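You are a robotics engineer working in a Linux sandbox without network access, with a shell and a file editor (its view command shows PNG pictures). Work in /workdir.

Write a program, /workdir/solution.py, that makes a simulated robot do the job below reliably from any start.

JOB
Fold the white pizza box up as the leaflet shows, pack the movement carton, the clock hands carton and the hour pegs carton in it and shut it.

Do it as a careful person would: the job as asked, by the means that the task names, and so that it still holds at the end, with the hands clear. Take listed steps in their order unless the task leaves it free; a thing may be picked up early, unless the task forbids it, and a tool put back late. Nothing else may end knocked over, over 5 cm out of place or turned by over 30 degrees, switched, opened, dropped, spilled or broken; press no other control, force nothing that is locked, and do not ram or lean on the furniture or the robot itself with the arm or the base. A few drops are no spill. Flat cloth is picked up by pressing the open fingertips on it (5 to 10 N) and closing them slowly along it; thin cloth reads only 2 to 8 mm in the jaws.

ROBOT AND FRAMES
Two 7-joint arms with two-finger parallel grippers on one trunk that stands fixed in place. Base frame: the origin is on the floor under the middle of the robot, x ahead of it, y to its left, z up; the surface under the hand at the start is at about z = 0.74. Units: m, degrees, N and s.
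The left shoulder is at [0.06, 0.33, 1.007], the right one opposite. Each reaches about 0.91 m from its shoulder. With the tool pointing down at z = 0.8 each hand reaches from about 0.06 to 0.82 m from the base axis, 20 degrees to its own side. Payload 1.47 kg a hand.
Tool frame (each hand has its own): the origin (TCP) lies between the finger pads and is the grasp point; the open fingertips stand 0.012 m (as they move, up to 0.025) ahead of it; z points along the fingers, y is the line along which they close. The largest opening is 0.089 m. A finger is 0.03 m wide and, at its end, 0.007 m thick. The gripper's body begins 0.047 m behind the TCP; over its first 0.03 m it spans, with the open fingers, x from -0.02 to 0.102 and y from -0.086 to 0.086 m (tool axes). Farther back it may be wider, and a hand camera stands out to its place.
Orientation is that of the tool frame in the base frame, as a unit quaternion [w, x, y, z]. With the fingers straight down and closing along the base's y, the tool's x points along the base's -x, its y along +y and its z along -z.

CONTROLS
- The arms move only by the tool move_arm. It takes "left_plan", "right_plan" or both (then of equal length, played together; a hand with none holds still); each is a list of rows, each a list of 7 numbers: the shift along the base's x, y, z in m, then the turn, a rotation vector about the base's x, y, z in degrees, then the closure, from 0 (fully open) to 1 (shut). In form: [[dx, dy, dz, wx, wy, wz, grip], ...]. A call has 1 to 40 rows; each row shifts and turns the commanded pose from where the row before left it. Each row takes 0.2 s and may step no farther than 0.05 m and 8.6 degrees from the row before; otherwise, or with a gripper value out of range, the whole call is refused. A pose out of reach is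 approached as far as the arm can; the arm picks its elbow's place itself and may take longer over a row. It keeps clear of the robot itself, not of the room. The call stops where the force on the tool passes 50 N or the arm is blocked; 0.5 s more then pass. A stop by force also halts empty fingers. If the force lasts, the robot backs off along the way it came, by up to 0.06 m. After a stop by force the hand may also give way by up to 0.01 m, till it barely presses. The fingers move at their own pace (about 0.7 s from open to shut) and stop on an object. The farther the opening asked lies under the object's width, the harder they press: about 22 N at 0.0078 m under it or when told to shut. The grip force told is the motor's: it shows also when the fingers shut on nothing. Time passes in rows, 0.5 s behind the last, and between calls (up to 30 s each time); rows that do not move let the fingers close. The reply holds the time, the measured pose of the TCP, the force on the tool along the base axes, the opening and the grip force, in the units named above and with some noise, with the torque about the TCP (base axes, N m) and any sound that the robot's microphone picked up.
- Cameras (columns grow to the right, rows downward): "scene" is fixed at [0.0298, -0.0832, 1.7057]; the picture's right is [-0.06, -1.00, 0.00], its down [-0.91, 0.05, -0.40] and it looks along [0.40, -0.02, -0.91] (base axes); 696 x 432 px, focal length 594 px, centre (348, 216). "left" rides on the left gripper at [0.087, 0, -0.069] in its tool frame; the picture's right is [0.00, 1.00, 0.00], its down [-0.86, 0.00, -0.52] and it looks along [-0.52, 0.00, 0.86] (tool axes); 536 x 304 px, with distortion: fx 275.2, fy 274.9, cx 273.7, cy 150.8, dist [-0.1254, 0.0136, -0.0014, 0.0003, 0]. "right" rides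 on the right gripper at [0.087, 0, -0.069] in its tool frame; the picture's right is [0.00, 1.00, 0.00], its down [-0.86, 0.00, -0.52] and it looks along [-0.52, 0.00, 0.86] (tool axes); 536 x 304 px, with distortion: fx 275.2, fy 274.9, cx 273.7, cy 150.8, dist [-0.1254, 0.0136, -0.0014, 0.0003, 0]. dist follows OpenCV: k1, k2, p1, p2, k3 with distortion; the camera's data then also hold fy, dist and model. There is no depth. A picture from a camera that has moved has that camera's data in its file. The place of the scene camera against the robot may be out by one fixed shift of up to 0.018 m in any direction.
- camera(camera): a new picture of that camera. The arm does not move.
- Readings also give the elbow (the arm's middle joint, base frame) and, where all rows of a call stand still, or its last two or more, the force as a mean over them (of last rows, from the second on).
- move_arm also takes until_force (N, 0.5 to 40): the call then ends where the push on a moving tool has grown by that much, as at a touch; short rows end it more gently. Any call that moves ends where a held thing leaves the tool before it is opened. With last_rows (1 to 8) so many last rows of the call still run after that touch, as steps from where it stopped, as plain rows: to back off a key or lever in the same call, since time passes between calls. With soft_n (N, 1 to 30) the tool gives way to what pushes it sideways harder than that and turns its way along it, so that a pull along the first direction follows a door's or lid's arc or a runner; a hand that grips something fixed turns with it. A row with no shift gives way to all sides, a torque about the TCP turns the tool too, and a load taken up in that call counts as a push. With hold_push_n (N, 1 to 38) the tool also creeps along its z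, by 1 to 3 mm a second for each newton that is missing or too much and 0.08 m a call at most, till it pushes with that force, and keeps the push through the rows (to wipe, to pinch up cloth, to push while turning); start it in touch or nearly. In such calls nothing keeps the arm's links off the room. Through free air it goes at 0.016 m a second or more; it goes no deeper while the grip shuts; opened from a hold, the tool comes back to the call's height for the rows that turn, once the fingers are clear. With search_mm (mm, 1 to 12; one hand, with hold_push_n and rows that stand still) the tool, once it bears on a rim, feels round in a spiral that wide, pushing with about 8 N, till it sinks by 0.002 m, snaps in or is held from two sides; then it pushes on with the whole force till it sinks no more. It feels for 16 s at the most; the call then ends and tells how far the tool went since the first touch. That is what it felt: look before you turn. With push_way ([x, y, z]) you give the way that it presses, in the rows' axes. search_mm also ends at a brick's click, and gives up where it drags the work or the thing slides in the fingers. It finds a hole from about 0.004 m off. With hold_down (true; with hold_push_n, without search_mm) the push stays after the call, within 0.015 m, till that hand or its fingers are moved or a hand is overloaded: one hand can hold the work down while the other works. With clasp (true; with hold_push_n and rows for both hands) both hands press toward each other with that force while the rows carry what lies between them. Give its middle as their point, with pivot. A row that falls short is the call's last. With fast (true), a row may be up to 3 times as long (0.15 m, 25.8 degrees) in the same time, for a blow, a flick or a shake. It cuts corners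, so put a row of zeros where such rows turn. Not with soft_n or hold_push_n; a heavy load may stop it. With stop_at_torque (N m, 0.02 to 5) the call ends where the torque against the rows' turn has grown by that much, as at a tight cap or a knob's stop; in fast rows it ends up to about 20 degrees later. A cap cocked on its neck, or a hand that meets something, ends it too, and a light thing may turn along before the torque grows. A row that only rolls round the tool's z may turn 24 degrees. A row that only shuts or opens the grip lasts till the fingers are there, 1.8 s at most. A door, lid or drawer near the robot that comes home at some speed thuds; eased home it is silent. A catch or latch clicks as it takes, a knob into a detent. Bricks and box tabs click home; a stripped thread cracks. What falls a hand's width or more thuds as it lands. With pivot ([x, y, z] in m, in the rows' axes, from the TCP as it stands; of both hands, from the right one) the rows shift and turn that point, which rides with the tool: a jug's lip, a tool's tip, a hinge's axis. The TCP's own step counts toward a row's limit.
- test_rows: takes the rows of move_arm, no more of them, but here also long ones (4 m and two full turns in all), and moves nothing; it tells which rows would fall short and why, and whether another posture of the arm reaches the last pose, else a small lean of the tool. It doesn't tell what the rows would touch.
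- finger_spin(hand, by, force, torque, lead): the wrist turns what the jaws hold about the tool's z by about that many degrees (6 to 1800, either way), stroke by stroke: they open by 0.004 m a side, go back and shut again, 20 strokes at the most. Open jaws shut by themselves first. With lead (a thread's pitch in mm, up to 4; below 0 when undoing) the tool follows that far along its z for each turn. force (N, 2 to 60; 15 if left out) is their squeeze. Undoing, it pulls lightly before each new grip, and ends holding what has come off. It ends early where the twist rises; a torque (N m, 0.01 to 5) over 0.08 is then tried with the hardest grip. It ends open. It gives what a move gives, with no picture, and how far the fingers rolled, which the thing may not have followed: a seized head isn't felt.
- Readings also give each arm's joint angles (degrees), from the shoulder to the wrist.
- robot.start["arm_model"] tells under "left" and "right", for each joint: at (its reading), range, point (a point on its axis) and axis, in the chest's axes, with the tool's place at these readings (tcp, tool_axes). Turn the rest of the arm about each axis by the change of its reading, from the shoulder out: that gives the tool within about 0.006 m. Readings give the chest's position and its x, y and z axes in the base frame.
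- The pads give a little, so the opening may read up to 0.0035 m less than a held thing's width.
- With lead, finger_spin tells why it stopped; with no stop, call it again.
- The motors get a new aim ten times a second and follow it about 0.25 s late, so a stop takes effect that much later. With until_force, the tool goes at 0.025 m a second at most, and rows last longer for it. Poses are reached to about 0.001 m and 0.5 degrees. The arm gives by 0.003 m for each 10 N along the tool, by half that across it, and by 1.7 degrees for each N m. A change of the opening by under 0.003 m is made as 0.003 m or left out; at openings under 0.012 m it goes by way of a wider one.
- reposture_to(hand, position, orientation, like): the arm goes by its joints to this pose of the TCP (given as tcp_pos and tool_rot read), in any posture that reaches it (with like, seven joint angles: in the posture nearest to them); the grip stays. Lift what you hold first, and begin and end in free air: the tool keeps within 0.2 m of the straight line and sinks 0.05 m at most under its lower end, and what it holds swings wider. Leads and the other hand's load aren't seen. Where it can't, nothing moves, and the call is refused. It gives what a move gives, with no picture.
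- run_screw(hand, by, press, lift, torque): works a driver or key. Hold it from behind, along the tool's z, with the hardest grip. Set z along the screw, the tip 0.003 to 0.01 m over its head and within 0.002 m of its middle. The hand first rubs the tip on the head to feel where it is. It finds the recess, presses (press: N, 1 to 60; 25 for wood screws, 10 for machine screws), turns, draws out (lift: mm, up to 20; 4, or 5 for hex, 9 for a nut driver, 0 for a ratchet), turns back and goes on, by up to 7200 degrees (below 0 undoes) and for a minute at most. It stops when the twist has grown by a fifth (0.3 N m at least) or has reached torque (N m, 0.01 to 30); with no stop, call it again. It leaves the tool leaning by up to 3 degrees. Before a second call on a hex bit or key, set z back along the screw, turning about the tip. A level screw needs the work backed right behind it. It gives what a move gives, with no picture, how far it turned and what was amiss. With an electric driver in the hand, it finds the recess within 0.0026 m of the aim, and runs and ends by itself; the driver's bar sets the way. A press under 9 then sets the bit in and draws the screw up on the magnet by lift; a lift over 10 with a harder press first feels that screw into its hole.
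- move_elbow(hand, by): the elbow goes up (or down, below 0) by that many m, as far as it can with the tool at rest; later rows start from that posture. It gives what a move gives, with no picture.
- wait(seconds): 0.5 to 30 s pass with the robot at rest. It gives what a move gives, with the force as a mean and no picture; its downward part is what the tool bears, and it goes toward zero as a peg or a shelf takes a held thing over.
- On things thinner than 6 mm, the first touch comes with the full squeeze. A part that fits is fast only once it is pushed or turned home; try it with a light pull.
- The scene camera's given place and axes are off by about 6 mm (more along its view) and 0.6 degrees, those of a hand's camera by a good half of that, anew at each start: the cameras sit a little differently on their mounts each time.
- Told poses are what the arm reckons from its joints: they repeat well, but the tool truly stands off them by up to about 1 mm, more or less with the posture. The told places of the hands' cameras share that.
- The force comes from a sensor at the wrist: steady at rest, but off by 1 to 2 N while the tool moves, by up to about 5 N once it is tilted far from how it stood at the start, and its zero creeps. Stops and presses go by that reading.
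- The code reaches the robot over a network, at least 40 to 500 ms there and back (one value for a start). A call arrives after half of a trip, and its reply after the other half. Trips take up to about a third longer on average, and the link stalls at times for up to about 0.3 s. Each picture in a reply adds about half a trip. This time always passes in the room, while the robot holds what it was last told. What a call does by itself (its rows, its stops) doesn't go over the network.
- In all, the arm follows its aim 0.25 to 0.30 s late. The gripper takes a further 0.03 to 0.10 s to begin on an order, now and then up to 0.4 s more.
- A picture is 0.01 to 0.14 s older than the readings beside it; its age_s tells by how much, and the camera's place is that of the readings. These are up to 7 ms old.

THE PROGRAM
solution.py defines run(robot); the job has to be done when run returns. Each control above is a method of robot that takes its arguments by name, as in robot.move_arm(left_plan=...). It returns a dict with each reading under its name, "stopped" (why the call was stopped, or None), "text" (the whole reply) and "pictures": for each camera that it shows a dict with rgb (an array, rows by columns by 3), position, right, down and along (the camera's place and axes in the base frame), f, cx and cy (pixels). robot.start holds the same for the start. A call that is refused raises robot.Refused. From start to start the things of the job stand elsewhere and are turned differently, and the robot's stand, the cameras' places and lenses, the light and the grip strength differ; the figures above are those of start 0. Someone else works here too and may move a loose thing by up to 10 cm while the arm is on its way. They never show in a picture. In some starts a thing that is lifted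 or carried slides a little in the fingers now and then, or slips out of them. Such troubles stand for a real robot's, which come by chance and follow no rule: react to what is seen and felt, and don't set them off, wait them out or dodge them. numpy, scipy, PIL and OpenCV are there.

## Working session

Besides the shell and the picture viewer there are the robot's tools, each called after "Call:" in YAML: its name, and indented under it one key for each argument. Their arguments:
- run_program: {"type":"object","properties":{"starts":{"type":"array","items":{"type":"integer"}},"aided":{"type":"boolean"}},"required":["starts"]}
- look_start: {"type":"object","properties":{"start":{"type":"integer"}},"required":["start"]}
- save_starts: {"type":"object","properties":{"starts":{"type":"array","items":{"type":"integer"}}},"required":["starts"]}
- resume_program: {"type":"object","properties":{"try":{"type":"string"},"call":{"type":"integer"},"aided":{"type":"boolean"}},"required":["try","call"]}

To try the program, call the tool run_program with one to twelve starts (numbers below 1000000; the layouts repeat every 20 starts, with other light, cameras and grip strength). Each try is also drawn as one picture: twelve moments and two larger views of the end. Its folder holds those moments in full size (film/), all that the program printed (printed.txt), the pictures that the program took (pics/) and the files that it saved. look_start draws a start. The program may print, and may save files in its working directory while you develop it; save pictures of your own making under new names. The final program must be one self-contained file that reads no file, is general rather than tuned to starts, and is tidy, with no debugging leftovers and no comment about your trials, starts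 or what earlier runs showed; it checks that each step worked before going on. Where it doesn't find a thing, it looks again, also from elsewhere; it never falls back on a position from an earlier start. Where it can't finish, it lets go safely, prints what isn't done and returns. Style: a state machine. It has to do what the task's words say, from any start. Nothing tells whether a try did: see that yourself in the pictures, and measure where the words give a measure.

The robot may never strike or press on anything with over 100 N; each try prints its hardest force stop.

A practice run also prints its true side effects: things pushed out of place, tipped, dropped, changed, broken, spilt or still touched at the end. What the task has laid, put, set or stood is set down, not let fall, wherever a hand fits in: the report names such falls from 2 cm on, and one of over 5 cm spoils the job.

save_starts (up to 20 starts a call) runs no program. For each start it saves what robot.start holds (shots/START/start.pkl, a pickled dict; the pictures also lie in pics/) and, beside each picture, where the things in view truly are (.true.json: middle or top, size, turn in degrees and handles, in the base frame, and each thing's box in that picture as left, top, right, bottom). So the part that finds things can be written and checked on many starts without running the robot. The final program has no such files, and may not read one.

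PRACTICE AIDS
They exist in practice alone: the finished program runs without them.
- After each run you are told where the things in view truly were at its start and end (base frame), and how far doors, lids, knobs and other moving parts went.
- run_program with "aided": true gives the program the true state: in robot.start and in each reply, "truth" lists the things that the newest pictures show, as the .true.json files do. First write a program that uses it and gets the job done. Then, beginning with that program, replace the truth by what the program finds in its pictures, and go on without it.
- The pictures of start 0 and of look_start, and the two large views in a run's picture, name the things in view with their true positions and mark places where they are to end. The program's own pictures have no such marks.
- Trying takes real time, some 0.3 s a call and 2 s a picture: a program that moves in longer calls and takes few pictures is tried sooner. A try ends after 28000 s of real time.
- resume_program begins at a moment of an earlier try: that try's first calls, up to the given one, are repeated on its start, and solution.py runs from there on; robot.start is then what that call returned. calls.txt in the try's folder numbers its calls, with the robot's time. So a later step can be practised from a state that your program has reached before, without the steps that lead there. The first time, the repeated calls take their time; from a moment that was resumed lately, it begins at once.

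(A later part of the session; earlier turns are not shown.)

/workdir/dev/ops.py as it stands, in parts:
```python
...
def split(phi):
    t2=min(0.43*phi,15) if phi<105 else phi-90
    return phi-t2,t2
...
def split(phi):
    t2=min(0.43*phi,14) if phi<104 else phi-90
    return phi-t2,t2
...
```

View /workdir/v/a.png

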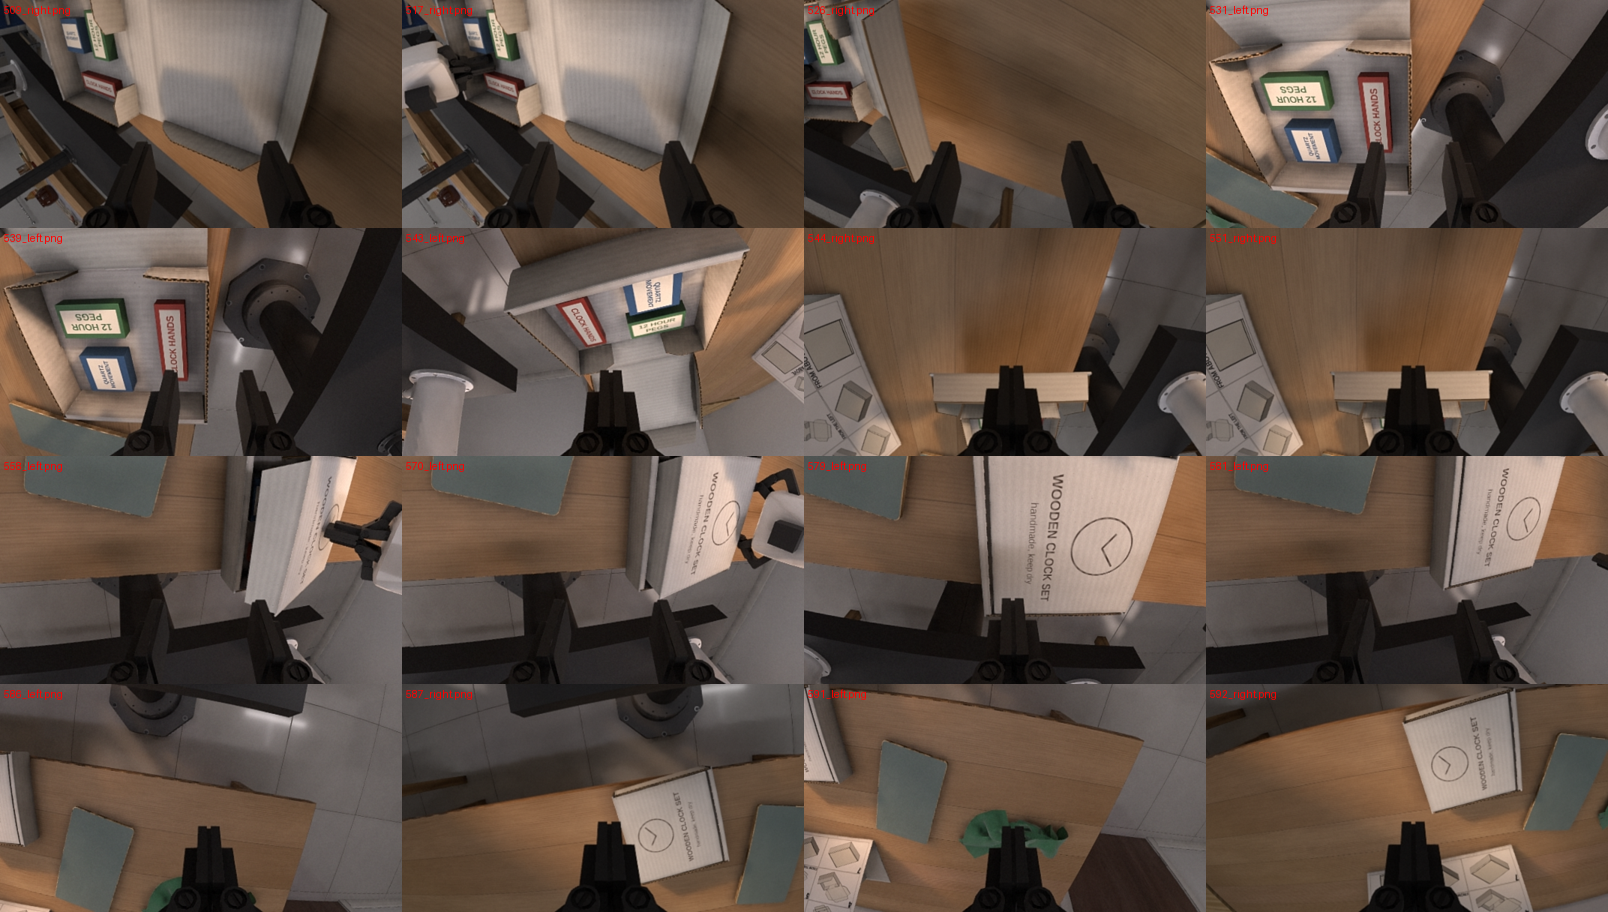

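Call:
run_program:
  starts: [223,224,226,227,228,232,234,235,237,238]

```text
start 223: the program ran to its end; ended at 1098 s after 524 calls; force stops 0; side effects: none; picture: runs/107_start223/film.png
truly, at the start (base frame, m): white pizza box middle [0.421, -0.148, 0.741], turned 178.0 degrees; movement carton middle [0.546, 0.197, 0.763], turned 92.0 degrees; white pizza box inside top [0.421, -0.149, 0.743], turned 178.0 degrees; clock hands carton middle [0.461, 0.194, 0.76], turned 92.0 degrees; hour pegs carton middle [0.386, 0.191, 0.761], turned 92.0 degrees; white pizza box left side middle [0.542, -0.152, 0.741], turned to 0.0 degrees (shut 90.0, open 0.0); white pizza box back wall middle [0.417, -0.264, 0.741], turned to -0.0 degrees (shut 90.0, open 0.0); white pizza box front wall middle [0.425, -0.031, 0.741], turned to -0.0 degrees (shut 90.0, open 0.0); white pizza box right side middle [0.3, -0.144, 0.741], turned to 0.0 degrees (shut 90.0, open 0.0); order goods board middle [0.466, 0.194, 0.746], turned 92.0 degrees; white pizza box wall top middle [0.426, -0.004, 0.741], turned to -0.0 degrees (shut 90.0, open 0.0); box folding leaflet middle [0.683, -0.167, 0.873], turned -87.0 degrees; white pizza box left back ear middle [0.538, -0.267, 0.741], turned to 0.0 degrees (shut 90.0, open 0.0); white pizza box left front ear middle [0.546, -0.034, 0.741], turned to -0.0 degrees (shut 90.0, open 0.0); white pizza box inner wall middle [0.427, 0.024, 0.741], turned to 0.0 degrees (shut 90.0, open 0.0); white pizza box right back ear middle [0.296, -0.259, 0.741], turned to 0.0 degrees (shut 90.0, open 0.0)
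truly, at the end (base frame, m): white pizza box middle [0.351, -0.255, 0.741], turned 180.0 degrees; white pizza box back wall middle [0.35, -0.348, 0.766], turned to 87.5 degrees (shut 90.0, open 0.0); white pizza box left back ear middle [0.419, -0.344, 0.766], turned to 89.4 degrees (shut 90.0, open 0.0); white pizza box lid middle [0.351, -0.262, 0.79], turned to 93.0 degrees (shut 90.0, open 0.0); white pizza box right lid wing middle [0.26, -0.258, 0.771], turned to 94.2 degrees (shut 90.0, open 0.0); white pizza box right side middle [0.254, -0.254, 0.766], turned to 89.8 degrees (shut 90.0, open 0.0); white pizza box left lid wing middle [0.441, -0.26, 0.771], turned to 96.4 degrees (shut 90.0, open 0.0); white pizza box left side middle [0.447, -0.256, 0.766], turned to 89.9 degrees (shut 90.0, open 0.0); white pizza box wall top middle [0.351, -0.167, 0.79], turned to 93.6 degrees (shut 90.0, open 0.0); white pizza box lid flap middle [0.351, -0.175, 0.769], turned to 86.7 degrees (shut 90.0, open 0.0); white pizza box inner wall middle [0.351, -0.17, 0.766], turned to 85.6 degrees (shut 90.0, open 0.0); white pizza box front wall middle [0.351, -0.163, 0.766], turned to 89.4 degrees (shut 90.0, open 0.0); order goods board middle [0.466, 0.194, 0.746], turned 92.0 degrees
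truly, parts that move: white pizza box left side turns from 90 (shut) to 0 (open) degrees: 0 at the start, 0 to 151.7 on the way, 89.9 at the end; white pizza box back wall turns from 90 (shut) to 0 (open) degrees: -0 at the start, -0.3 to 90.5 on the way, 87.5 at the end; white pizza box front wall turns from 90 (shut) to 0 (open) degrees: -0 at the start, -0 to 90.6 on the way, 89.4 at the end; white pizza box right side turns from 90 (shut) to 0 (open) degrees: 0 at the start, 0 to 144.7 on the way, 89.8 at the end; white pizza box wall top turns from 90 (shut) to 0 (open) degrees: -0 at the start, -0 to 96.9 on the way, 93.6 at the end; white pizza box left back ear turns from 90 (shut) to 0 (open) degrees: 0 at the start, -49.1 to 155.2 on the way, 89.4 at the end; white pizza box left front ear turns from 90 (shut) to 0 (open) degrees: -0 at the start, -49.1 to 147.2 on the way, 89.6 at the end; white pizza box inner wall turns from 90 (shut) to 0 (open) degrees: 0 at the start, 0 to 110.5 on the way, 85.6 at the end
The box is folded, packed and shut.

start 224: the program ran to its end; ended at 1098 s after 554 calls; force stops 0; side effects: none; picture: runs/107_start224/film.png
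truly, at the start (base frame, m): white pizza box middle [0.416, -0.17, 0.741], turned 173.0 degrees; movement carton middle [0.553, 0.1, 0.763], turned 83.0 degrees; white pizza box inside top [0.416, -0.172, 0.743], turned 173.0 degrees; clock hands carton middle [0.469, 0.111, 0.76], turned 83.0 degrees; hour pegs carton middle [0.394, 0.121, 0.761], turned 83.0 degrees; box folding leaflet middle [0.696, -0.288, 0.873], turned -87.0 degrees; white pizza box left back ear middle [0.521, -0.3, 0.741], turned to 0.0 degrees (shut 90.0, open 0.0); white pizza box left lid wing middle [0.497, -0.413, 0.741], turned to 0.0 degrees (shut 90.0, open 0.0); white pizza box left side middle [0.536, -0.185, 0.741], turned to 0.0 degrees (shut 90.0, open 0.0); white pizza box back wall middle [0.401, -0.285, 0.741], turned to -0.0 degrees (shut 90.0, open 0.0); white pizza box lid middle [0.387, -0.395, 0.741], turned to 0.0 degrees (shut 90.0, open 0.0); order goods board middle [0.474, 0.111, 0.746], turned 83.0 degrees; white pizza box lid flap middle [0.373, -0.501, 0.741], turned to 0.0 degrees (shut 90.0, open 0.0); white pizza box left front ear middle [0.551, -0.069, 0.741], turned to -0.0 degrees (shut 90.0, open 0.0); green cloth middle [0.482, 0.379, 0.757], its own corners [[0.441, 0.494, 0.741], [0.47, 0.402, 0.74], [0.598, 0.283, 0.741], [0.418, 0.342, 0.741]], 25% lying open; white pizza box right lid wing middle [0.276, -0.384, 0.741], turned to 0.0 degrees (shut 90.0, open 0.0)
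truly, at the end (base frame, m): white pizza box middle [0.349, -0.256, 0.741], turned 180.0 degrees; white pizza box inside top [0.349, -0.258, 0.743], turned 180.0 degrees; white pizza box back wall middle [0.348, -0.349, 0.766], turned to 87.5 degrees (shut 90.0, open 0.0); white pizza box left back ear middle [0.417, -0.345, 0.766], turned to 89.4 degrees (shut 90.0, open 0.0); green cloth middle [0.482, 0.379, 0.757], its own corners [[0.441, 0.494, 0.741], [0.47, 0.402, 0.74], [0.598, 0.283, 0.741], [0.418, 0.342, 0.741]], 25% lying open; white pizza box lid middle [0.348, -0.263, 0.789], turned to 93.2 degrees (shut 90.0, open 0.0); white pizza box right lid wing middle [0.258, -0.26, 0.77], turned to 95.8 degrees (shut 90.0, open 0.0); white pizza box right side middle [0.252, -0.256, 0.766], turned to 89.7 degrees (shut 90.0, open 0.0); white pizza box left lid wing middle [0.438, -0.261, 0.77], turned to 97.5 degrees (shut 90.0, open 0.0); white pizza box left side middle [0.445, -0.257, 0.766], turned to 89.4 degrees (shut 90.0, open 0.0); white pizza box wall top middle [0.349, -0.168, 0.79], turned to 91.9 degrees (shut 90.0, open 0.0); white pizza box lid flap middle [0.349, -0.176, 0.768], turned to 86.5 degrees (shut 90.0, open 0.0); white pizza box inner wall middle [0.349, -0.172, 0.766], turned to 87.3 degrees (shut 90.0, open 0.0); white pizza box front wall middle [0.349, -0.164, 0.766], turned to 89.4 degrees (shut 90.0, open 0.0); box folding leaflet middle [0.696, -0.288, 0.873], turned -87.0 degrees
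truly, parts that move: white pizza box left back ear turns from 90 (shut) to 0 (open) degrees: 0 at the start, -27.9 to 153.9 on the way, 89.4 at the end; white pizza box left lid wing turns from 90 (shut) to 0 (open) degrees: 0 at the start, 0 to 168.4 on the way, 97.5 at the end; white pizza box left side turns from 90 (shut) to 0 (open) degrees: 0 at the start, 0 to 146.4 on the way, 89.4 at the end; white pizza box back wall turns from 90 (shut) to 0 (open) degrees: -0 at the start, -0.1 to 90.5 on the way, 87.5 at the end; white pizza box lid turns from 90 (shut) to 0 (open) degrees: 0 at the start, -0.2 to 93.2 on the way, 93.2 at the end; white pizza box lid flap turns from 90 (shut) to 0 (open) degrees: 0 at the start, 0 to 99.6 on the way, 86.5 at the end; white pizza box left front ear turns from 90 (shut) to 0 (open) degrees: -0 at the start, -27.9 to 149.5 on the way, 89.6 at the end; white pizza box right lid wing turns from 90 (shut) to 0 (open) degrees: 0 at the start, 0 to 165.3 on the way, 95.8 at the end
The box is folded, packed and shut.

start 226: the program ran to its end; ended at 607 s after 337 calls; force stops 0; side effects: none; picture: runs/107_start226/film.png
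truly, at the start (base frame, m): white pizza box middle [0.524, -0.078, 0.741], turned -174.0 degrees; movement carton middle [0.454, 0.223, 0.763], turned -88.0 degrees; white pizza box inside top [0.524, -0.08, 0.743], turned -174.0 degrees; clock hands carton middle [0.538, 0.225, 0.76], turned -88.0 degrees; hour pegs carton middle [0.613, 0.227, 0.761], turned -88.0 degrees; white pizza box right side middle [0.403, -0.091, 0.741], turned to 0.0 degrees (shut 90.0, open 0.0); white pizza box back wall middle [0.536, -0.194, 0.741], turned to -0.0 degrees (shut 90.0, open 0.0); order goods board middle [0.533, 0.225, 0.746], turned -88.0 degrees; white pizza box right back ear middle [0.416, -0.206, 0.741], turned to 0.0 degrees (shut 90.0, open 0.0); white pizza box front wall middle [0.512, 0.037, 0.741], turned to -0.0 degrees (shut 90.0, open 0.0); white pizza box left side middle [0.644, -0.066, 0.741], turned to 0.0 degrees (shut 90.0, open 0.0); white pizza box right front ear middle [0.391, 0.026, 0.741], turned to -0.0 degrees (shut 90.0, open 0.0); white pizza box left back ear middle [0.656, -0.181, 0.741], turned to 0.0 degrees (shut 90.0, open 0.0); white pizza box wall top middle [0.509, 0.065, 0.741], turned to -0.0 degrees (shut 90.0, open 0.0); white pizza box lid middle [0.548, -0.304, 0.741], turned to 0.0 degrees (shut 90.0, open 0.0); white pizza box inner wall middle [0.506, 0.092, 0.741], turned to 0.0 degrees (shut 90.0, open 0.0)
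truly, at the end (base frame, m): white pizza box middle [0.499, -0.06, 0.741], turned -172.0 degrees; movement carton middle [0.454, 0.223, 0.763], turned -88.0 degrees; white pizza box inside top [0.499, -0.062, 0.743], turned -172.0 degrees; clock hands carton middle [0.539, 0.225, 0.76], turned -88.0 degrees; hour pegs carton middle [0.614, 0.227, 0.761], turned -88.0 degrees; white pizza box inner wall middle [0.475, 0.11, 0.742], turned to -0.0 degrees (shut 90.0, open 0.0); white pizza box back wall middle [0.515, -0.175, 0.741], turned to 0.0 degrees (shut 90.0, open 0.0); white pizza box right back ear middle [0.438, -0.159, 0.771], turned to 86.2 degrees (shut 90.0, open 0.0); white pizza box wall top middle [0.479, 0.083, 0.742], turned to -0.0 degrees (shut 90.0, open 0.0); white pizza box left back ear middle [0.585, -0.138, 0.771], turned to 87.1 degrees (shut 90.0, open 0.0); white pizza box front wall middle [0.483, 0.055, 0.742], turned to 0.0 degrees (shut 90.0, open 0.0); white pizza box left front ear middle [0.559, 0.04, 0.771], turned to 85.3 degrees (shut 90.0, open 0.0); white pizza box right front ear middle [0.414, 0.02, 0.771], turned to 84.5 degrees (shut 90.0, open 0.0); white pizza box lid middle [0.53, -0.285, 0.741], turned to -0.0 degrees (shut 90.0, open 0.0); order goods board middle [0.534, 0.225, 0.746], turned -88.0 degrees; white pizza box right lid wing middle [0.42, -0.303, 0.742], turned to 0.0 degrees (shut 90.0, open 0.0)
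truly, parts that move: white pizza box right side turns from 90 (shut) to 0 (open) degrees: 0 at the start, 0 to 146.1 on the way, 79.1 at the end; white pizza box back wall turns from 90 (shut) to 0 (open) degrees: -0 at the start, -0.1 to -0 on the way, 0 at the end; white pizza box right back ear turns from 90 (shut) to 0 (open) degrees: 0 at the start, -27.9 to 151.4 on the way, 86.2 at the end; white pizza box front wall turns from 90 (shut) to 0 (open) degrees: -0 at the start, -0 to 0.1 on the way, 0 at the end; white pizza box left side turns from 90 (shut) to 0 (open) degrees: 0 at the start, 0 to 145.4 on the way, 78.3 at the end; white pizza box right front ear turns from 90 (shut) to 0 (open) degrees: -0 at the start, -27.9 to 148.6 on the way, 84.5 at the end; white pizza box left back ear turns from 90 (shut) to 0 (open) degrees: 0 at the start, -26 to 153.4 on the way, 87.1 at the end; white pizza box wall top turns from 90 (shut) to 0 (open) degrees: -0 at the start, -0 to -0 on the way, -0 at the end
fold and lock the front wall: the left hand met something on its way down
fold and lock the front wall: the left hand met something on its way down
fold and lock the front wall: the left hand met something on its way down
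fold and lock the front wall: the left hand met something on its way down
fold and lock the front wall: the left hand met something on its way down
fold and lock the front wall: the left hand met something on its way down
fold and lock the front wall: the left hand met something on its way down
fold and lock the front wall: the left hand met something on its way down
Not done: fold and lock the front wall, raise the near wing, raise the far wing, raise the lid's flap, pack the first carton, pack the second carton, pack the third carton, crease the back wall, shut the lid, take the hands away

start 227: the program ran to its end; ended at 1081 s after 490 calls; force stops 0; side effects: none; picture: runs/107_start227/film.png
truly, at the start (base frame, m): white pizza box middle [0.448, -0.137, 0.741], turned -171.0 degrees; movement carton middle [0.524, 0.165, 0.763], turned 72.0 degrees; white pizza box inside top [0.448, -0.139, 0.743], turned -171.0 degrees; clock hands carton middle [0.444, 0.192, 0.76], turned 72.0 degrees; hour pegs carton middle [0.372, 0.215, 0.761], turned 72.0 degrees; white pizza box back wall middle [0.466, -0.252, 0.741], turned to -0.0 degrees (shut 90.0, open 0.0); white pizza box right side middle [0.328, -0.155, 0.741], turned to 0.0 degrees (shut 90.0, open 0.0); white pizza box front wall middle [0.431, -0.022, 0.741], turned to -0.0 degrees (shut 90.0, open 0.0); white pizza box left side middle [0.568, -0.119, 0.741], turned to 0.0 degrees (shut 90.0, open 0.0); white pizza box right back ear middle [0.346, -0.27, 0.741], turned to 0.0 degrees (shut 90.0, open 0.0); white pizza box wall top middle [0.426, 0.005, 0.741], turned to -0.0 degrees (shut 90.0, open 0.0); white pizza box left back ear middle [0.585, -0.233, 0.741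], turned to 0.0 degrees (shut 90.0, open 0.0); order goods board middle [0.448, 0.19, 0.746], turned 72.0 degrees; white pizza box right front ear middle [0.311, -0.039, 0.741], turned to -0.0 degrees (shut 90.0, open 0.0); white pizza box inner wall middle [0.422, 0.033, 0.741], turned to -0.0 degrees (shut 90.0, open 0.0); white pizza box left front ear middle [0.55, -0.003, 0.741], turned to -0.0 degrees (shut 90.0, open 0.0)
truly, at the end (base frame, m): white pizza box middle [0.453, -0.134, 0.741], turned -173.0 degrees; green cloth middle [0.532, 0.479, 0.757], its own corners [[0.491, 0.594, 0.741], [0.52, 0.503, 0.74], [0.648, 0.383, 0.741], [0.467, 0.443, 0.741]], 25% lying open; white pizza box back wall middle [0.465, -0.226, 0.766], turned to 87.5 degrees (shut 90.0, open 0.0); order goods board middle [0.448, 0.19, 0.746], turned 72.0 degrees; white pizza box right lid wing middle [0.365, -0.149, 0.77], turned to 97.2 degrees (shut 90.0, open 0.0); white pizza box left back ear middle [0.533, -0.213, 0.766], turned to 89.4 degrees (shut 90.0, open 0.0); white pizza box right side middle [0.357, -0.146, 0.766], turned to 89.5 degrees (shut 90.0, open 0.0); white pizza box lid middle [0.454, -0.141, 0.789], turned to 93.5 degrees (shut 90.0, open 0.0)
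truly, parts that move: white pizza box back wall turns from 90 (shut) to 0 (open) degrees: -0 at the start, -0.1 to 90.5 on the way, 87.5 at the end; white pizza box right side turns from 90 (shut) to 0 (open) degrees: 0 at the start, 0 to 144.9 on the way, 89.5 at the end; white pizza box front wall turns from 90 (shut) to 0 (open) degrees: -0 at the start, -0 to 90.5 on the way, 89.4 at the end; white pizza box left side turns from 90 (shut) to 0 (open) degrees: 0 at the start, 0 to 150.6 on the way, 89.9 at the end; white pizza box right back ear turns from 90 (shut) to 0 (open) degrees: 0 at the start, -24.5 to 153.8 on the way, 89.4 at the end; white pizza box wall top turns from 90 (shut) to 0 (open) degrees: -0 at the start, -0 to 97.1 on the way, 92.8 at the end; white pizza box left back ear turns from 90 (shut) to 0 (open) degrees: 0 at the start, -45.2 to 151.4 on the way, 89.4 at the end; white pizza box right front ear turns from 90 (shut) to 0 (open) degrees: -0 at the start, -24.5 to 149.7 on the way, 89.6 at the end
The box is folded, packed and shut.

start 228: the program ran to its end; ended at 1019 s after 521 calls; force stops 0; side effects: none; picture: runs/107_start228/film.png
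truly, at the start (base frame, m): white pizza box middle [0.497, -0.107, 0.741], turned 175.0 degrees; movement carton middle [0.471, 0.252, 0.763], turned -89.0 degrees; white pizza box inside top [0.497, -0.109, 0.743], turned 175.0 degrees; clock hands carton middle [0.556, 0.253, 0.76], turned -89.0 degrees; hour pegs carton middle [0.631, 0.254, 0.761], turned -89.0 degrees; white pizza box right side middle [0.377, -0.097, 0.741], turned to 0.0 degrees (shut 90.0, open 0.0); white pizza box back wall middle [0.487, -0.223, 0.741], turned to -0.0 degrees (shut 90.0, open 0.0); white pizza box right back ear middle [0.367, -0.212, 0.741], turned to 0.0 degrees (shut 90.0, open 0.0); white pizza box front wall middle [0.507, 0.009, 0.741], turned to -0.0 degrees (shut 90.0, open 0.0); white pizza box right front ear middle [0.387, 0.02, 0.741], turned to -0.0 degrees (shut 90.0, open 0.0); white pizza box left side middle [0.618, -0.118, 0.741], turned to 0.0 degrees (shut 90.0, open 0.0); white pizza box left back ear middle [0.608, -0.233, 0.741], turned to 0.0 degrees (shut 90.0, open 0.0); white pizza box wall top middle [0.51, 0.036, 0.741], turned to -0.0 degrees (shut 90.0, open 0.0); white pizza box lid middle [0.478, -0.334, 0.741], turned to 0.0 degrees (shut 90.0, open 0.0); white pizza box right lid wing middle [0.367, -0.327, 0.741], turned to 0.0 degrees (shut 90.0, open 0.0); order goods board middle [0.551, 0.253, 0.746], turned -89.0 degrees
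truly, at the end (base frame, m): white pizza box middle [0.468, -0.093, 0.741], turned -173.0 degrees; green cloth middle [0.582, 0.479, 0.757], its own corners [[0.541, 0.594, 0.741], [0.57, 0.503, 0.74], [0.698, 0.383, 0.741], [0.517, 0.443, 0.741]], 25% lying open; order goods board middle [0.551, 0.253, 0.746], turned -89.0 degrees; white pizza box back wall middle [0.479, -0.185, 0.766], turned to 87.5 degrees (shut 90.0, open 0.0); white pizza box right lid wing middle [0.379, -0.108, 0.771], turned to 96.1 degrees (shut 90.0, open 0.0); white pizza box left back ear middle [0.547, -0.173, 0.766], turned to 89.4 degrees (shut 90.0, open 0.0)
truly, parts that move: white pizza box right side turns from 90 (shut) to 0 (open) degrees: 0 at the start, 0 to 146.1 on the way, 89.5 at the end; white pizza box back wall turns from 90 (shut) to 0 (open) degrees: -0 at the start, -0.2 to 90.5 on the way, 87.5 at the end; white pizza box right back ear turns from 90 (shut) to 0 (open) degrees: 0 at the start, -27.8 to 154.9 on the way, 89.4 at the end; white pizza box front wall turns from 90 (shut) to 0 (open) degrees: -0 at the start, -0 to 90.9 on the way, 89.4 at the end; white pizza box right front ear turns from 90 (shut) to 0 (open) degrees: -0 at the start, -27.8 to 150 on the way, 89.6 at the end; white pizza box left side turns from 90 (shut) to 0 (open) degrees: 0 at the start, 0 to 146.5 on the way, 89.5 at the end; white pizza box left back ear turns from 90 (shut) to 0 (open) degrees: 0 at the start, -27.9 to 150.3 on the way, 89.4 at the end; white pizza box wall top turns from 90 (shut) to 0 (open) degrees: -0 at the start, -0 to 97.5 on the way, 92.8 at the end
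The box is folded, packed and shut.

start 232: the program ran to its end; ended at 988 s after 501 calls; force stops 0; side effects: none; picture: runs/107_start232/film.png
truly, at the start (base frame, m): white pizza box middle [0.428, -0.166, 0.741], turned 179.0 degrees; movement carton middle [0.358, 0.14, 0.763], turned -90.0 degrees; white pizza box inside top [0.428, -0.168, 0.743], turned 179.0 degrees; clock hands carton middle [0.443, 0.14, 0.76], turned -90.0 degrees; hour pegs carton middle [0.518, 0.14, 0.761], turned -90.0 degrees; white pizza box back wall middle [0.427, -0.282, 0.741], turned to -0.0 degrees (shut 90.0, open 0.0); order goods board middle [0.438, 0.14, 0.746], turned -90.0 degrees; white pizza box right side middle [0.307, -0.165, 0.741], turned to 0.0 degrees (shut 90.0, open 0.0); white pizza box left side middle [0.55, -0.167, 0.741], turned to 0.0 degrees (shut 90.0, open 0.0); white pizza box right back ear middle [0.306, -0.281, 0.741], turned to 0.0 degrees (shut 90.0, open 0.0); white pizza box front wall middle [0.43, -0.05, 0.741], turned to -0.0 degrees (shut 90.0, open 0.0); white pizza box left back ear middle [0.548, -0.283, 0.741], turned to 0.0 degrees (shut 90.0, open 0.0); white pizza box inner wall middle [0.43, 0.005, 0.741], turned to 0.0 degrees (shut 90.0, open 0.0); white pizza box wall top middle [0.43, -0.022, 0.741], turned to -0.0 degrees (shut 90.0, open 0.0); white pizza box right front ear middle [0.309, -0.047, 0.741], turned to -0.0 degrees (shut 90.0, open 0.0); white pizza box lid middle [0.426, -0.393, 0.741], turned to 0.0 degrees (shut 90.0, open 0.0)
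truly, at the end (base frame, m): white pizza box middle [0.461, -0.15, 0.741], turned 179.0 degrees; green cloth middle [0.532, 0.429, 0.757], its own corners [[0.491, 0.544, 0.741], [0.52, 0.453, 0.74], [0.648, 0.333, 0.741], [0.467, 0.393, 0.741]], 25% lying open; white pizza box back wall middle [0.46, -0.242, 0.766], turned to 87.4 degrees (shut 90.0, open 0.0); white pizza box left back ear middle [0.529, -0.239, 0.766], turned to 89.4 degrees (shut 90.0, open 0.0); white pizza box right lid wing middle [0.371, -0.152, 0.772], turned to 96.2 degrees (shut 90.0, open 0.0); white pizza box lid middle [0.46, -0.157, 0.791], turned to 92.3 degrees (shut 90.0, open 0.0); white pizza box right side middle [0.364, -0.149, 0.766], turned to 89.8 degrees (shut 90.0, open 0.0); order goods board middle [0.438, 0.14, 0.746], turned -90.0 degrees
truly, parts that move: white pizza box back wall turns from 90 (shut) to 0 (open) degrees: -0 at the start, -0.5 to 90.5 on the way, 87.4 at the end; white pizza box right side turns from 90 (shut) to 0 (open) degrees: 0 at the start, 0 to 149.4 on the way, 89.8 at the end; white pizza box left side turns from 90 (shut) to 0 (open) degrees: 0 at the start, 0 to 145.9 on the way, 89.6 at the end; white pizza box right back ear turns from 90 (shut) to 0 (open) degrees: 0 at the start, -40.7 to 154.9 on the way, 89.4 at the end; white pizza box front wall turns from 90 (shut) to 0 (open) degrees: -0 at the start, -0 to 90.8 on the way, 89.4 at the end; white pizza box left back ear turns from 90 (shut) to 0 (open) degrees: 0 at the start, -27.6 to 150.4 on the way, 89.4 at the end; white pizza box inner wall turns from 90 (shut) to 0 (open) degrees: 0 at the start, 0 to 109.7 on the way, 87 at the end; white pizza box wall top turns from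 90 (shut) to 0 (open) degrees: -0 at the start, -0 to 97.4 on the way, 92.2 at the end
pack the second carton: stopped in row 5 (left hand): the held thing left the tool; the commanded pose is now the measured one
The box is folded, packed and shut.

start 234: the program ran to its end; ended at 1105 s after 548 calls; force stops 0; side effects: none; picture: runs/107_start234/film.png
truly, at the start (base frame, m): white pizza box middle [0.498, -0.304, 0.741], turned -176.0 degrees; movement carton middle [0.382, 0.107, 0.763], turned -104.0 degrees; white pizza box inside top [0.498, -0.306, 0.743], turned -176.0 degrees; clock hands carton middle [0.465, 0.087, 0.76], turned -104.0 degrees; hour pegs carton middle [0.538, 0.069, 0.761], turned -104.0 degrees; order goods board middle [0.46, 0.088, 0.746], turned -104.0 degrees; white pizza box left side middle [0.619, -0.295, 0.741], turned to 0.0 degrees (shut 90.0, open 0.0); white pizza box back wall middle [0.507, -0.42, 0.741], turned to -0.0 degrees (shut 90.0, open 0.0); white pizza box front wall middle [0.49, -0.188, 0.741], turned to -0.0 degrees (shut 90.0, open 0.0); white pizza box left back ear middle [0.627, -0.411, 0.741], turned to 0.0 degrees (shut 90.0, open 0.0); white pizza box right side middle [0.377, -0.312, 0.741], turned to 0.0 degrees (shut 90.0, open 0.0); white pizza box wall top middle [0.488, -0.16, 0.741], turned to -0.0 degrees (shut 90.0, open 0.0); white pizza box inner wall middle [0.486, -0.133, 0.741], turned to 0.0 degrees (shut 90.0, open 0.0); white pizza box left front ear middle [0.611, -0.178, 0.741], turned to -0.0 degrees (shut 90.0, open 0.0); white pizza box right back ear middle [0.386, -0.428, 0.741], turned to 0.0 degrees (shut 90.0, open 0.0); white pizza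 box right front ear middle [0.369, -0.195, 0.741], turned to -0.0 degrees (shut 90.0, open 0.0)
truly, at the end (base frame, m): white pizza box middle [0.431, -0.197, 0.741], turned -173.0 degrees; white pizza box back wall middle [0.443, -0.289, 0.766], turned to 87.4 degrees (shut 90.0, open 0.0); white pizza box right lid wing middle [0.341, -0.212, 0.772], turned to 93.6 degrees (shut 90.0, open 0.0); white pizza box left back ear middle [0.511, -0.275, 0.766], turned to 89.4 degrees (shut 90.0, open 0.0); white pizza box right side middle [0.335, -0.209, 0.766], turned to 90.2 degrees (shut 90.0, open 0.0); white pizza box lid middle [0.432, -0.204, 0.791], turned to 92.3 degrees (shut 90.0, open 0.0); green cloth middle [0.582, 0.329, 0.757], its own corners [[0.541, 0.444, 0.741], [0.57, 0.353, 0.74], [0.698, 0.233, 0.741], [0.517, 0.293, 0.741]], 25% lying open; white pizza box left lid wing middle [0.521, -0.189, 0.772], turned to 95.7 degrees (shut 90.0, open 0.0); white pizza box left side middle [0.527, -0.184, 0.766], turned to 89.5 degrees (shut 90.0, open 0.0); white pizza box wall top middle [0.419, -0.109, 0.79], turned to 92.4 degrees (shut 90.0, open 0.0); white pizza box lid flap middle [0.42, -0.117, 0.771], turned to 87.3 degrees (shut 90.0, open 0.0)
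truly, parts that move: white pizza box left side turns from 90 (shut) to 0 (open) degrees: 0 at the start, 0 to 145.4 on the way, 89.5 at the end; white pizza box back wall turns from 90 (shut) to 0 (open) degrees: -0 at the start, -0.3 to 90.5 on the way, 87.4 at the end; white pizza box front wall turns from 90 (shut) to 0 (open) degrees: -0 at the start, -0 to 90.5 on the way, 89.4 at the end; white pizza box left back ear turns from 90 (shut) to 0 (open) degrees: 0 at the start, -26.2 to 151.8 on the way, 89.4 at the end; white pizza box right side turns from 90 (shut) to 0 (open) degrees: 0 at the start, 0 to 159.2 on the way, 90.2 at the end; white pizza box wall top turns from 90 (shut) to 0 (open) degrees: -0 at the start, -0 to 94.4 on the way, 92.4 at the end; white pizza box inner wall turns from 90 (shut) to 0 (open) degrees: 0 at the start, 0 to 109.9 on the way, 86.8 at the end; white pizza box left front ear turns from 90 (shut) to 0 (open) degrees: -0 at the start, -26.3 to 148 on the way, 89.6 at the end
raise the lid's flap: the edge slipped off the finger
The box is folded, packed and shut.

start 235: the program ran to its end; ended at 1243 s after 581 calls; force stops 0; side effects: none; picture: runs/107_start235/film.png
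truly, at the start (base frame, m): white pizza box middle [0.448, -0.061, 0.741], turned 161.0 degrees; movement carton middle [0.355, 0.162, 0.763], turned -82.0 degrees; white pizza box inside top [0.448, -0.063, 0.743], turned 161.0 degrees; clock hands carton middle [0.439, 0.173, 0.76], turned -82.0 degrees; hour pegs carton middle [0.513, 0.184, 0.761], turned -82.0 degrees; white pizza box back wall middle [0.409, -0.171, 0.741], turned to -0.0 degrees (shut 90.0, open 0.0); white pizza box left side middle [0.562, -0.102, 0.741], turned to -0.0 degrees (shut 90.0, open 0.0); white pizza box left back ear middle [0.524, -0.211, 0.741], turned to 0.0 degrees (shut 90.0, open 0.0); order goods board middle [0.434, 0.173, 0.746], turned -82.0 degrees; white pizza box right side middle [0.334, -0.021, 0.741], turned to 0.0 degrees (shut 90.0, open 0.0); white pizza box right back ear middle [0.296, -0.13, 0.741], turned to 0.0 degrees (shut 90.0, open 0.0); white pizza box front wall middle [0.487, 0.048, 0.741], turned to -0.0 degrees (shut 90.0, open 0.0); white pizza box lid middle [0.373, -0.276, 0.741], turned to -0.0 degrees (shut 90.0, open 0.0); white pizza box inner wall middle [0.505, 0.1, 0.741], turned to -0.0 degrees (shut 90.0, open 0.0); white pizza box wall top middle [0.496, 0.075, 0.741], turned to -0.0 degrees (shut 90.0, open 0.0); white pizza box left front ear middle [0.601, 0.009, 0.741], turned to 0.0 degrees (shut 90.0, open 0.0)
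truly, at the end (base frame, m): white pizza box middle [0.465, -0.1, 0.741], turned 179.0 degrees; white pizza box back wall middle [0.464, -0.192, 0.766], turned to 87.5 degrees (shut 90.0, open 0.0); order goods board middle [0.434, 0.171, 0.746], turned -82.0 degrees; white pizza box left back ear middle [0.533, -0.189, 0.766], turned to 89.4 degrees (shut 90.0, open 0.0)
truly, parts that move: white pizza box back wall turns from 90 (shut) to 0 (open) degrees: -0 at the start, -0.1 to 90.5 on the way, 87.5 at the end; white pizza box left side turns from 90 (shut) to 0 (open) degrees: -0 at the start, -0 to 146 on the way, 90.1 at the end; white pizza box left back ear turns from 90 (shut) to 0 (open) degrees: 0 at the start, -27.7 to 151 on the way, 89.4 at the end; white pizza box right side turns from 90 (shut) to 0 (open) degrees: 0 at the start, 0 to 146.3 on the way, 89.2 at the end; white pizza box right back ear turns from 90 (shut) to 0 (open) degrees: 0 at the start, -27.9 to 152.5 on the way, 89.4 at the end; white pizza box front wall turns from 90 (shut) to 0 (open) degrees: -0 at the start, -0 to 90.6 on the way, 89.4 at the end; white pizza box lid turns from 90 (shut) to 0 (open) degrees: -0 at the start, -0.1 to 92.5 on the way, 92.5 at the end; white pizza box inner wall turns from 90 (shut) to 0 (open) degrees: -0 at the start, -0.1 to 110.5 on the way, 88.5 at the end
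fold and lock the front wall: the edge slipped off the finger
The box is folded, packed and shut.

start 237: the program ran to its end; ended at 963 s after 507 calls; force stops 0; side effects: none; picture: runs/107_start237/film.png
truly, at the start (base frame, m): white pizza box middle [0.472, -0.173, 0.741], turned -169.0 degrees; movement carton middle [0.37, 0.173, 0.763], turned -109.0 degrees; white pizza box inside top [0.473, -0.175, 0.743], turned -169.0 degrees; clock hands carton middle [0.451, 0.146, 0.76], turned -109.0 degrees; hour pegs carton middle [0.522, 0.123, 0.761], turned -109.0 degrees; order goods board middle [0.446, 0.148, 0.746], turned -109.0 degrees; white pizza box back wall middle [0.494, -0.287, 0.741], turned to -0.0 degrees (shut 90.0, open 0.0); white pizza box right back ear middle [0.375, -0.309, 0.741], turned to 0.0 degrees (shut 90.0, open 0.0); white pizza box right side middle [0.353, -0.196, 0.741], turned to 0.0 degrees (shut 90.0, open 0.0); white pizza box left back ear middle [0.613, -0.264, 0.741], turned to 0.0 degrees (shut 90.0, open 0.0); white pizza box left side middle [0.592, -0.151, 0.741], turned to 0.0 degrees (shut 90.0, open 0.0); white pizza box lid middle [0.515, -0.397, 0.741], turned to 0.0 degrees (shut 90.0, open 0.0); white pizza box front wall middle [0.451, -0.059, 0.741], turned to -0.0 degrees (shut 90.0, open 0.0); green cloth middle [0.532, 0.429, 0.757], its own corners [[0.491, 0.544, 0.741], [0.52, 0.453, 0.74], [0.648, 0.333, 0.741], [0.467, 0.393, 0.741]], 25% lying open; white pizza box right lid wing middle [0.406, -0.42, 0.741], turned to 0.0 degrees (shut 90.0, open 0.0); white pizza box right front ear middle [0.332, -0.08, 0.741], turned to -0.0 degrees (shut 90.0, open 0.0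)
truly, at the end (base frame, m): white pizza box middle [0.458, -0.196, 0.741], turned 171.0 degrees; green cloth middle [0.532, 0.429, 0.757], its own corners [[0.491, 0.544, 0.741], [0.52, 0.453, 0.74], [0.648, 0.333, 0.741], [0.467, 0.393, 0.741]], 25% lying open; white pizza box back wall middle [0.444, -0.288, 0.766], turned to 87.4 degrees (shut 90.0, open 0.0); white pizza box left back ear middle [0.513, -0.295, 0.766], turned to 89.4 degrees (shut 90.0, open 0.0); white pizza box lid middle [0.457, -0.203, 0.79], turned to 92.8 degrees (shut 90.0, open 0.0); white pizza box right lid wing middle [0.368, -0.186, 0.771], turned to 93.5 degrees (shut 90.0, open 0.0); white pizza box right side middle [0.363, -0.181, 0.766], turned to 89.5 degrees (shut 90.0, open 0.0); white pizza box left lid wing middle [0.546, -0.214, 0.771], turned to 96.3 degrees (shut 90.0, open 0.0); white pizza box left side middle [0.554, -0.211, 0.766], turned to 89.5 degrees (shut 90.0, open 0.0); order goods board middle [0.446, 0.148, 0.746], turned -109.0 degrees
truly, parts that move: white pizza box back wall turns from 90 (shut) to 0 (open) degrees: -0 at the start, -0.1 to 90.5 on the way, 87.4 at the end; white pizza box right back ear turns from 90 (shut) to 0 (open) degrees: 0 at the start, -31.4 to 149.5 on the way, 89.4 at the end; white pizza box right side turns from 90 (shut) to 0 (open) degrees: 0 at the start, 0 to 147.5 on the way, 89.5 at the end; white pizza box left back ear turns from 90 (shut) to 0 (open) degrees: 0 at the start, -36.2 to 152.8 on the way, 89.4 at the end; white pizza box left side turns from 90 (shut) to 0 (open) degrees: 0 at the start, 0 to 148.3 on the way, 89.5 at the end; white pizza box lid turns from 90 (shut) to 0 (open) degrees: 0 at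 the start, 0 to 92.8 on the way, 92.8 at the end; white pizza box front wall turns from 90 (shut) to 0 (open) degrees: -0 at the start, -0 to 90.5 on the way, 89.4 at the end; white pizza box right lid wing turns from 90 (shut) to 0 (open) degrees: 0 at the start, 0 to 161.8 on the way, 93.5 at the end
The box is folded, packed and shut.

start 238: the program ran to its end; ended at 946 s after 477 calls; force stops 0; side effects: none; picture: runs/107_start238/film.png
truly, at the start (base frame, m): white pizza box middle [0.429, -0.141, 0.741], turned 177.0 degrees; movement carton middle [0.358, 0.19, 0.763], turned -90.0 degrees; white pizza box inside top [0.429, -0.143, 0.743], turned 177.0 degrees; clock hands carton middle [0.443, 0.19, 0.76], turned -90.0 degrees; hour pegs carton middle [0.518, 0.19, 0.761], turned -90.0 degrees; order goods board middle [0.438, 0.19, 0.746], turned -90.0 degrees; white pizza box left side middle [0.55, -0.148, 0.741], turned to 0.0 degrees (shut 90.0, open 0.0); white pizza box front wall middle [0.435, -0.025, 0.741], turned to -0.0 degrees (shut 90.0, open 0.0); white pizza box back wall middle [0.423, -0.257, 0.741], turned to -0.0 degrees (shut 90.0, open 0.0); white pizza box right side middle [0.308, -0.135, 0.741], turned to 0.0 degrees (shut 90.0, open 0.0); white pizza box wall top middle [0.437, 0.003, 0.741], turned to -0.0 degrees (shut 90.0, open 0.0); white pizza box inner wall middle [0.438, 0.03, 0.741], turned to 0.0 degrees (shut 90.0, open 0.0); white pizza box left front ear middle [0.556, -0.03, 0.741], turned to -0.0 degrees (shut 90.0, open 0.0); white pizza box left back ear middle [0.544, -0.263, 0.741], turned to 0.0 degrees (shut 90.0, open 0.0); box folding leaflet middle [0.708, -0.217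, 0.873], turned -94.0 degrees; white pizza box right front ear middle [0.314, -0.018, 0.741], turned to -0.0 degrees (shut 90.0, open 0.0)
truly, at the end (base frame, m): white pizza box middle [0.447, -0.153, 0.741], turned 171.0 degrees; green cloth middle [0.532, 0.479, 0.757], its own corners [[0.491, 0.594, 0.741], [0.52, 0.502, 0.74], [0.648, 0.383, 0.741], [0.468, 0.442, 0.741]], 25% lying open; white pizza box back wall middle [0.432, -0.244, 0.766], turned to 87.4 degrees (shut 90.0, open 0.0); white pizza box left back ear middle [0.501, -0.251, 0.766], turned to 89.4 degrees (shut 90.0, open 0.0); order goods board middle [0.438, 0.19, 0.746], turned -90.0 degrees; white pizza box lid middle [0.446, -0.16, 0.79], turned to 92.8 degrees (shut 90.0, open 0.0); white pizza box right lid wing middle [0.357, -0.142, 0.771], turned to 95.2 degrees (shut 90.0, open 0.0); white pizza box right side middle [0.351, -0.137, 0.766], turned to 89.4 degrees (shut 90.0, open 0.0); white pizza box left lid wing middle [0.537, -0.171, 0.771], turned to 91.0 degrees (shut 90.0, open 0.0); white pizza box left side middle [0.542, -0.168, 0.766], turned to 89.4 degrees (shut 90.0, open 0.0)
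truly, parts that move: white pizza box left side turns from 90 (shut) to 0 (open) degrees: 0 at the start, 0 to 147.3 on the way, 89.4 at the end; white pizza box front wall turns from 90 (shut) to 0 (open) degrees: -0 at the start, -0 to 90.7 on the way, 89.4 at the end; white pizza box back wall turns from 90 (shut) to 0 (open) degrees: -0 at the start, -0.1 to 90.5 on the way, 87.4 at the end; white pizza box right side turns from 90 (shut) to 0 (open) degrees: 0 at the start, 0 to 147.3 on the way, 89.4 at the end; white pizza box wall top turns from 90 (shut) to 0 (open) degrees: -0 at the start, -0 to 97.5 on the way, 92.1 at the end; white pizza box inner wall turns from 90 (shut) to 0 (open) degrees: 0 at the start, 0 to 110.1 on the way, 87.1 at the end; white pizza box left front ear turns from 90 (shut) to 0 (open) degrees: -0 at the start, -30.3 to 149.6 on the way, 89.6 at the end; white pizza box left back ear turns from 90 (shut) to 0 (open) degrees: 0 at the start, -30.3 to 151 on the way, 89.4 at the end
The box is folded, packed and shut.
```

```bash
cd /workdir; python3 - <<'E'
import glob,re
from PIL import Image,ImageDraw
r='runs/107_start226'
pics=sorted(glob.glob(r+'/pics/*.png'),key=lambda p:int(re.search(r'/(\d+)_',p[len(r):])[1]))
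sel=pics[:4]+pics[-3:-1]
S=Image.new('RGB',(536*3,304*2))
for i,p in enumerate(sel):
    im=Image.open(p).convert('RGB'); ImageDraw.Draw(im).text((4,4),p.split('/')[-1],fill=(255,0,0)); S.paste(im,(536*(i%3),304*(i//3)))
S.save('v/a.png')
E
tail -14 runs/107_start226/calls.txt
```

```text
324 587.7 s move_arm
325 589.5 s move_arm
326 590.6 s move_arm
327 591.9 s move_arm
328 593.2 s move_arm
329 593.3 s camera
330 595.0 s move_arm
331 597.9 s move_arm
332 599.0 s move_arm
333 600.1 s move_arm
334 601.2 s move_arm
335 602.3 s move_arm
336 604.8 s move_arm
337 606.9 s move_arm
```

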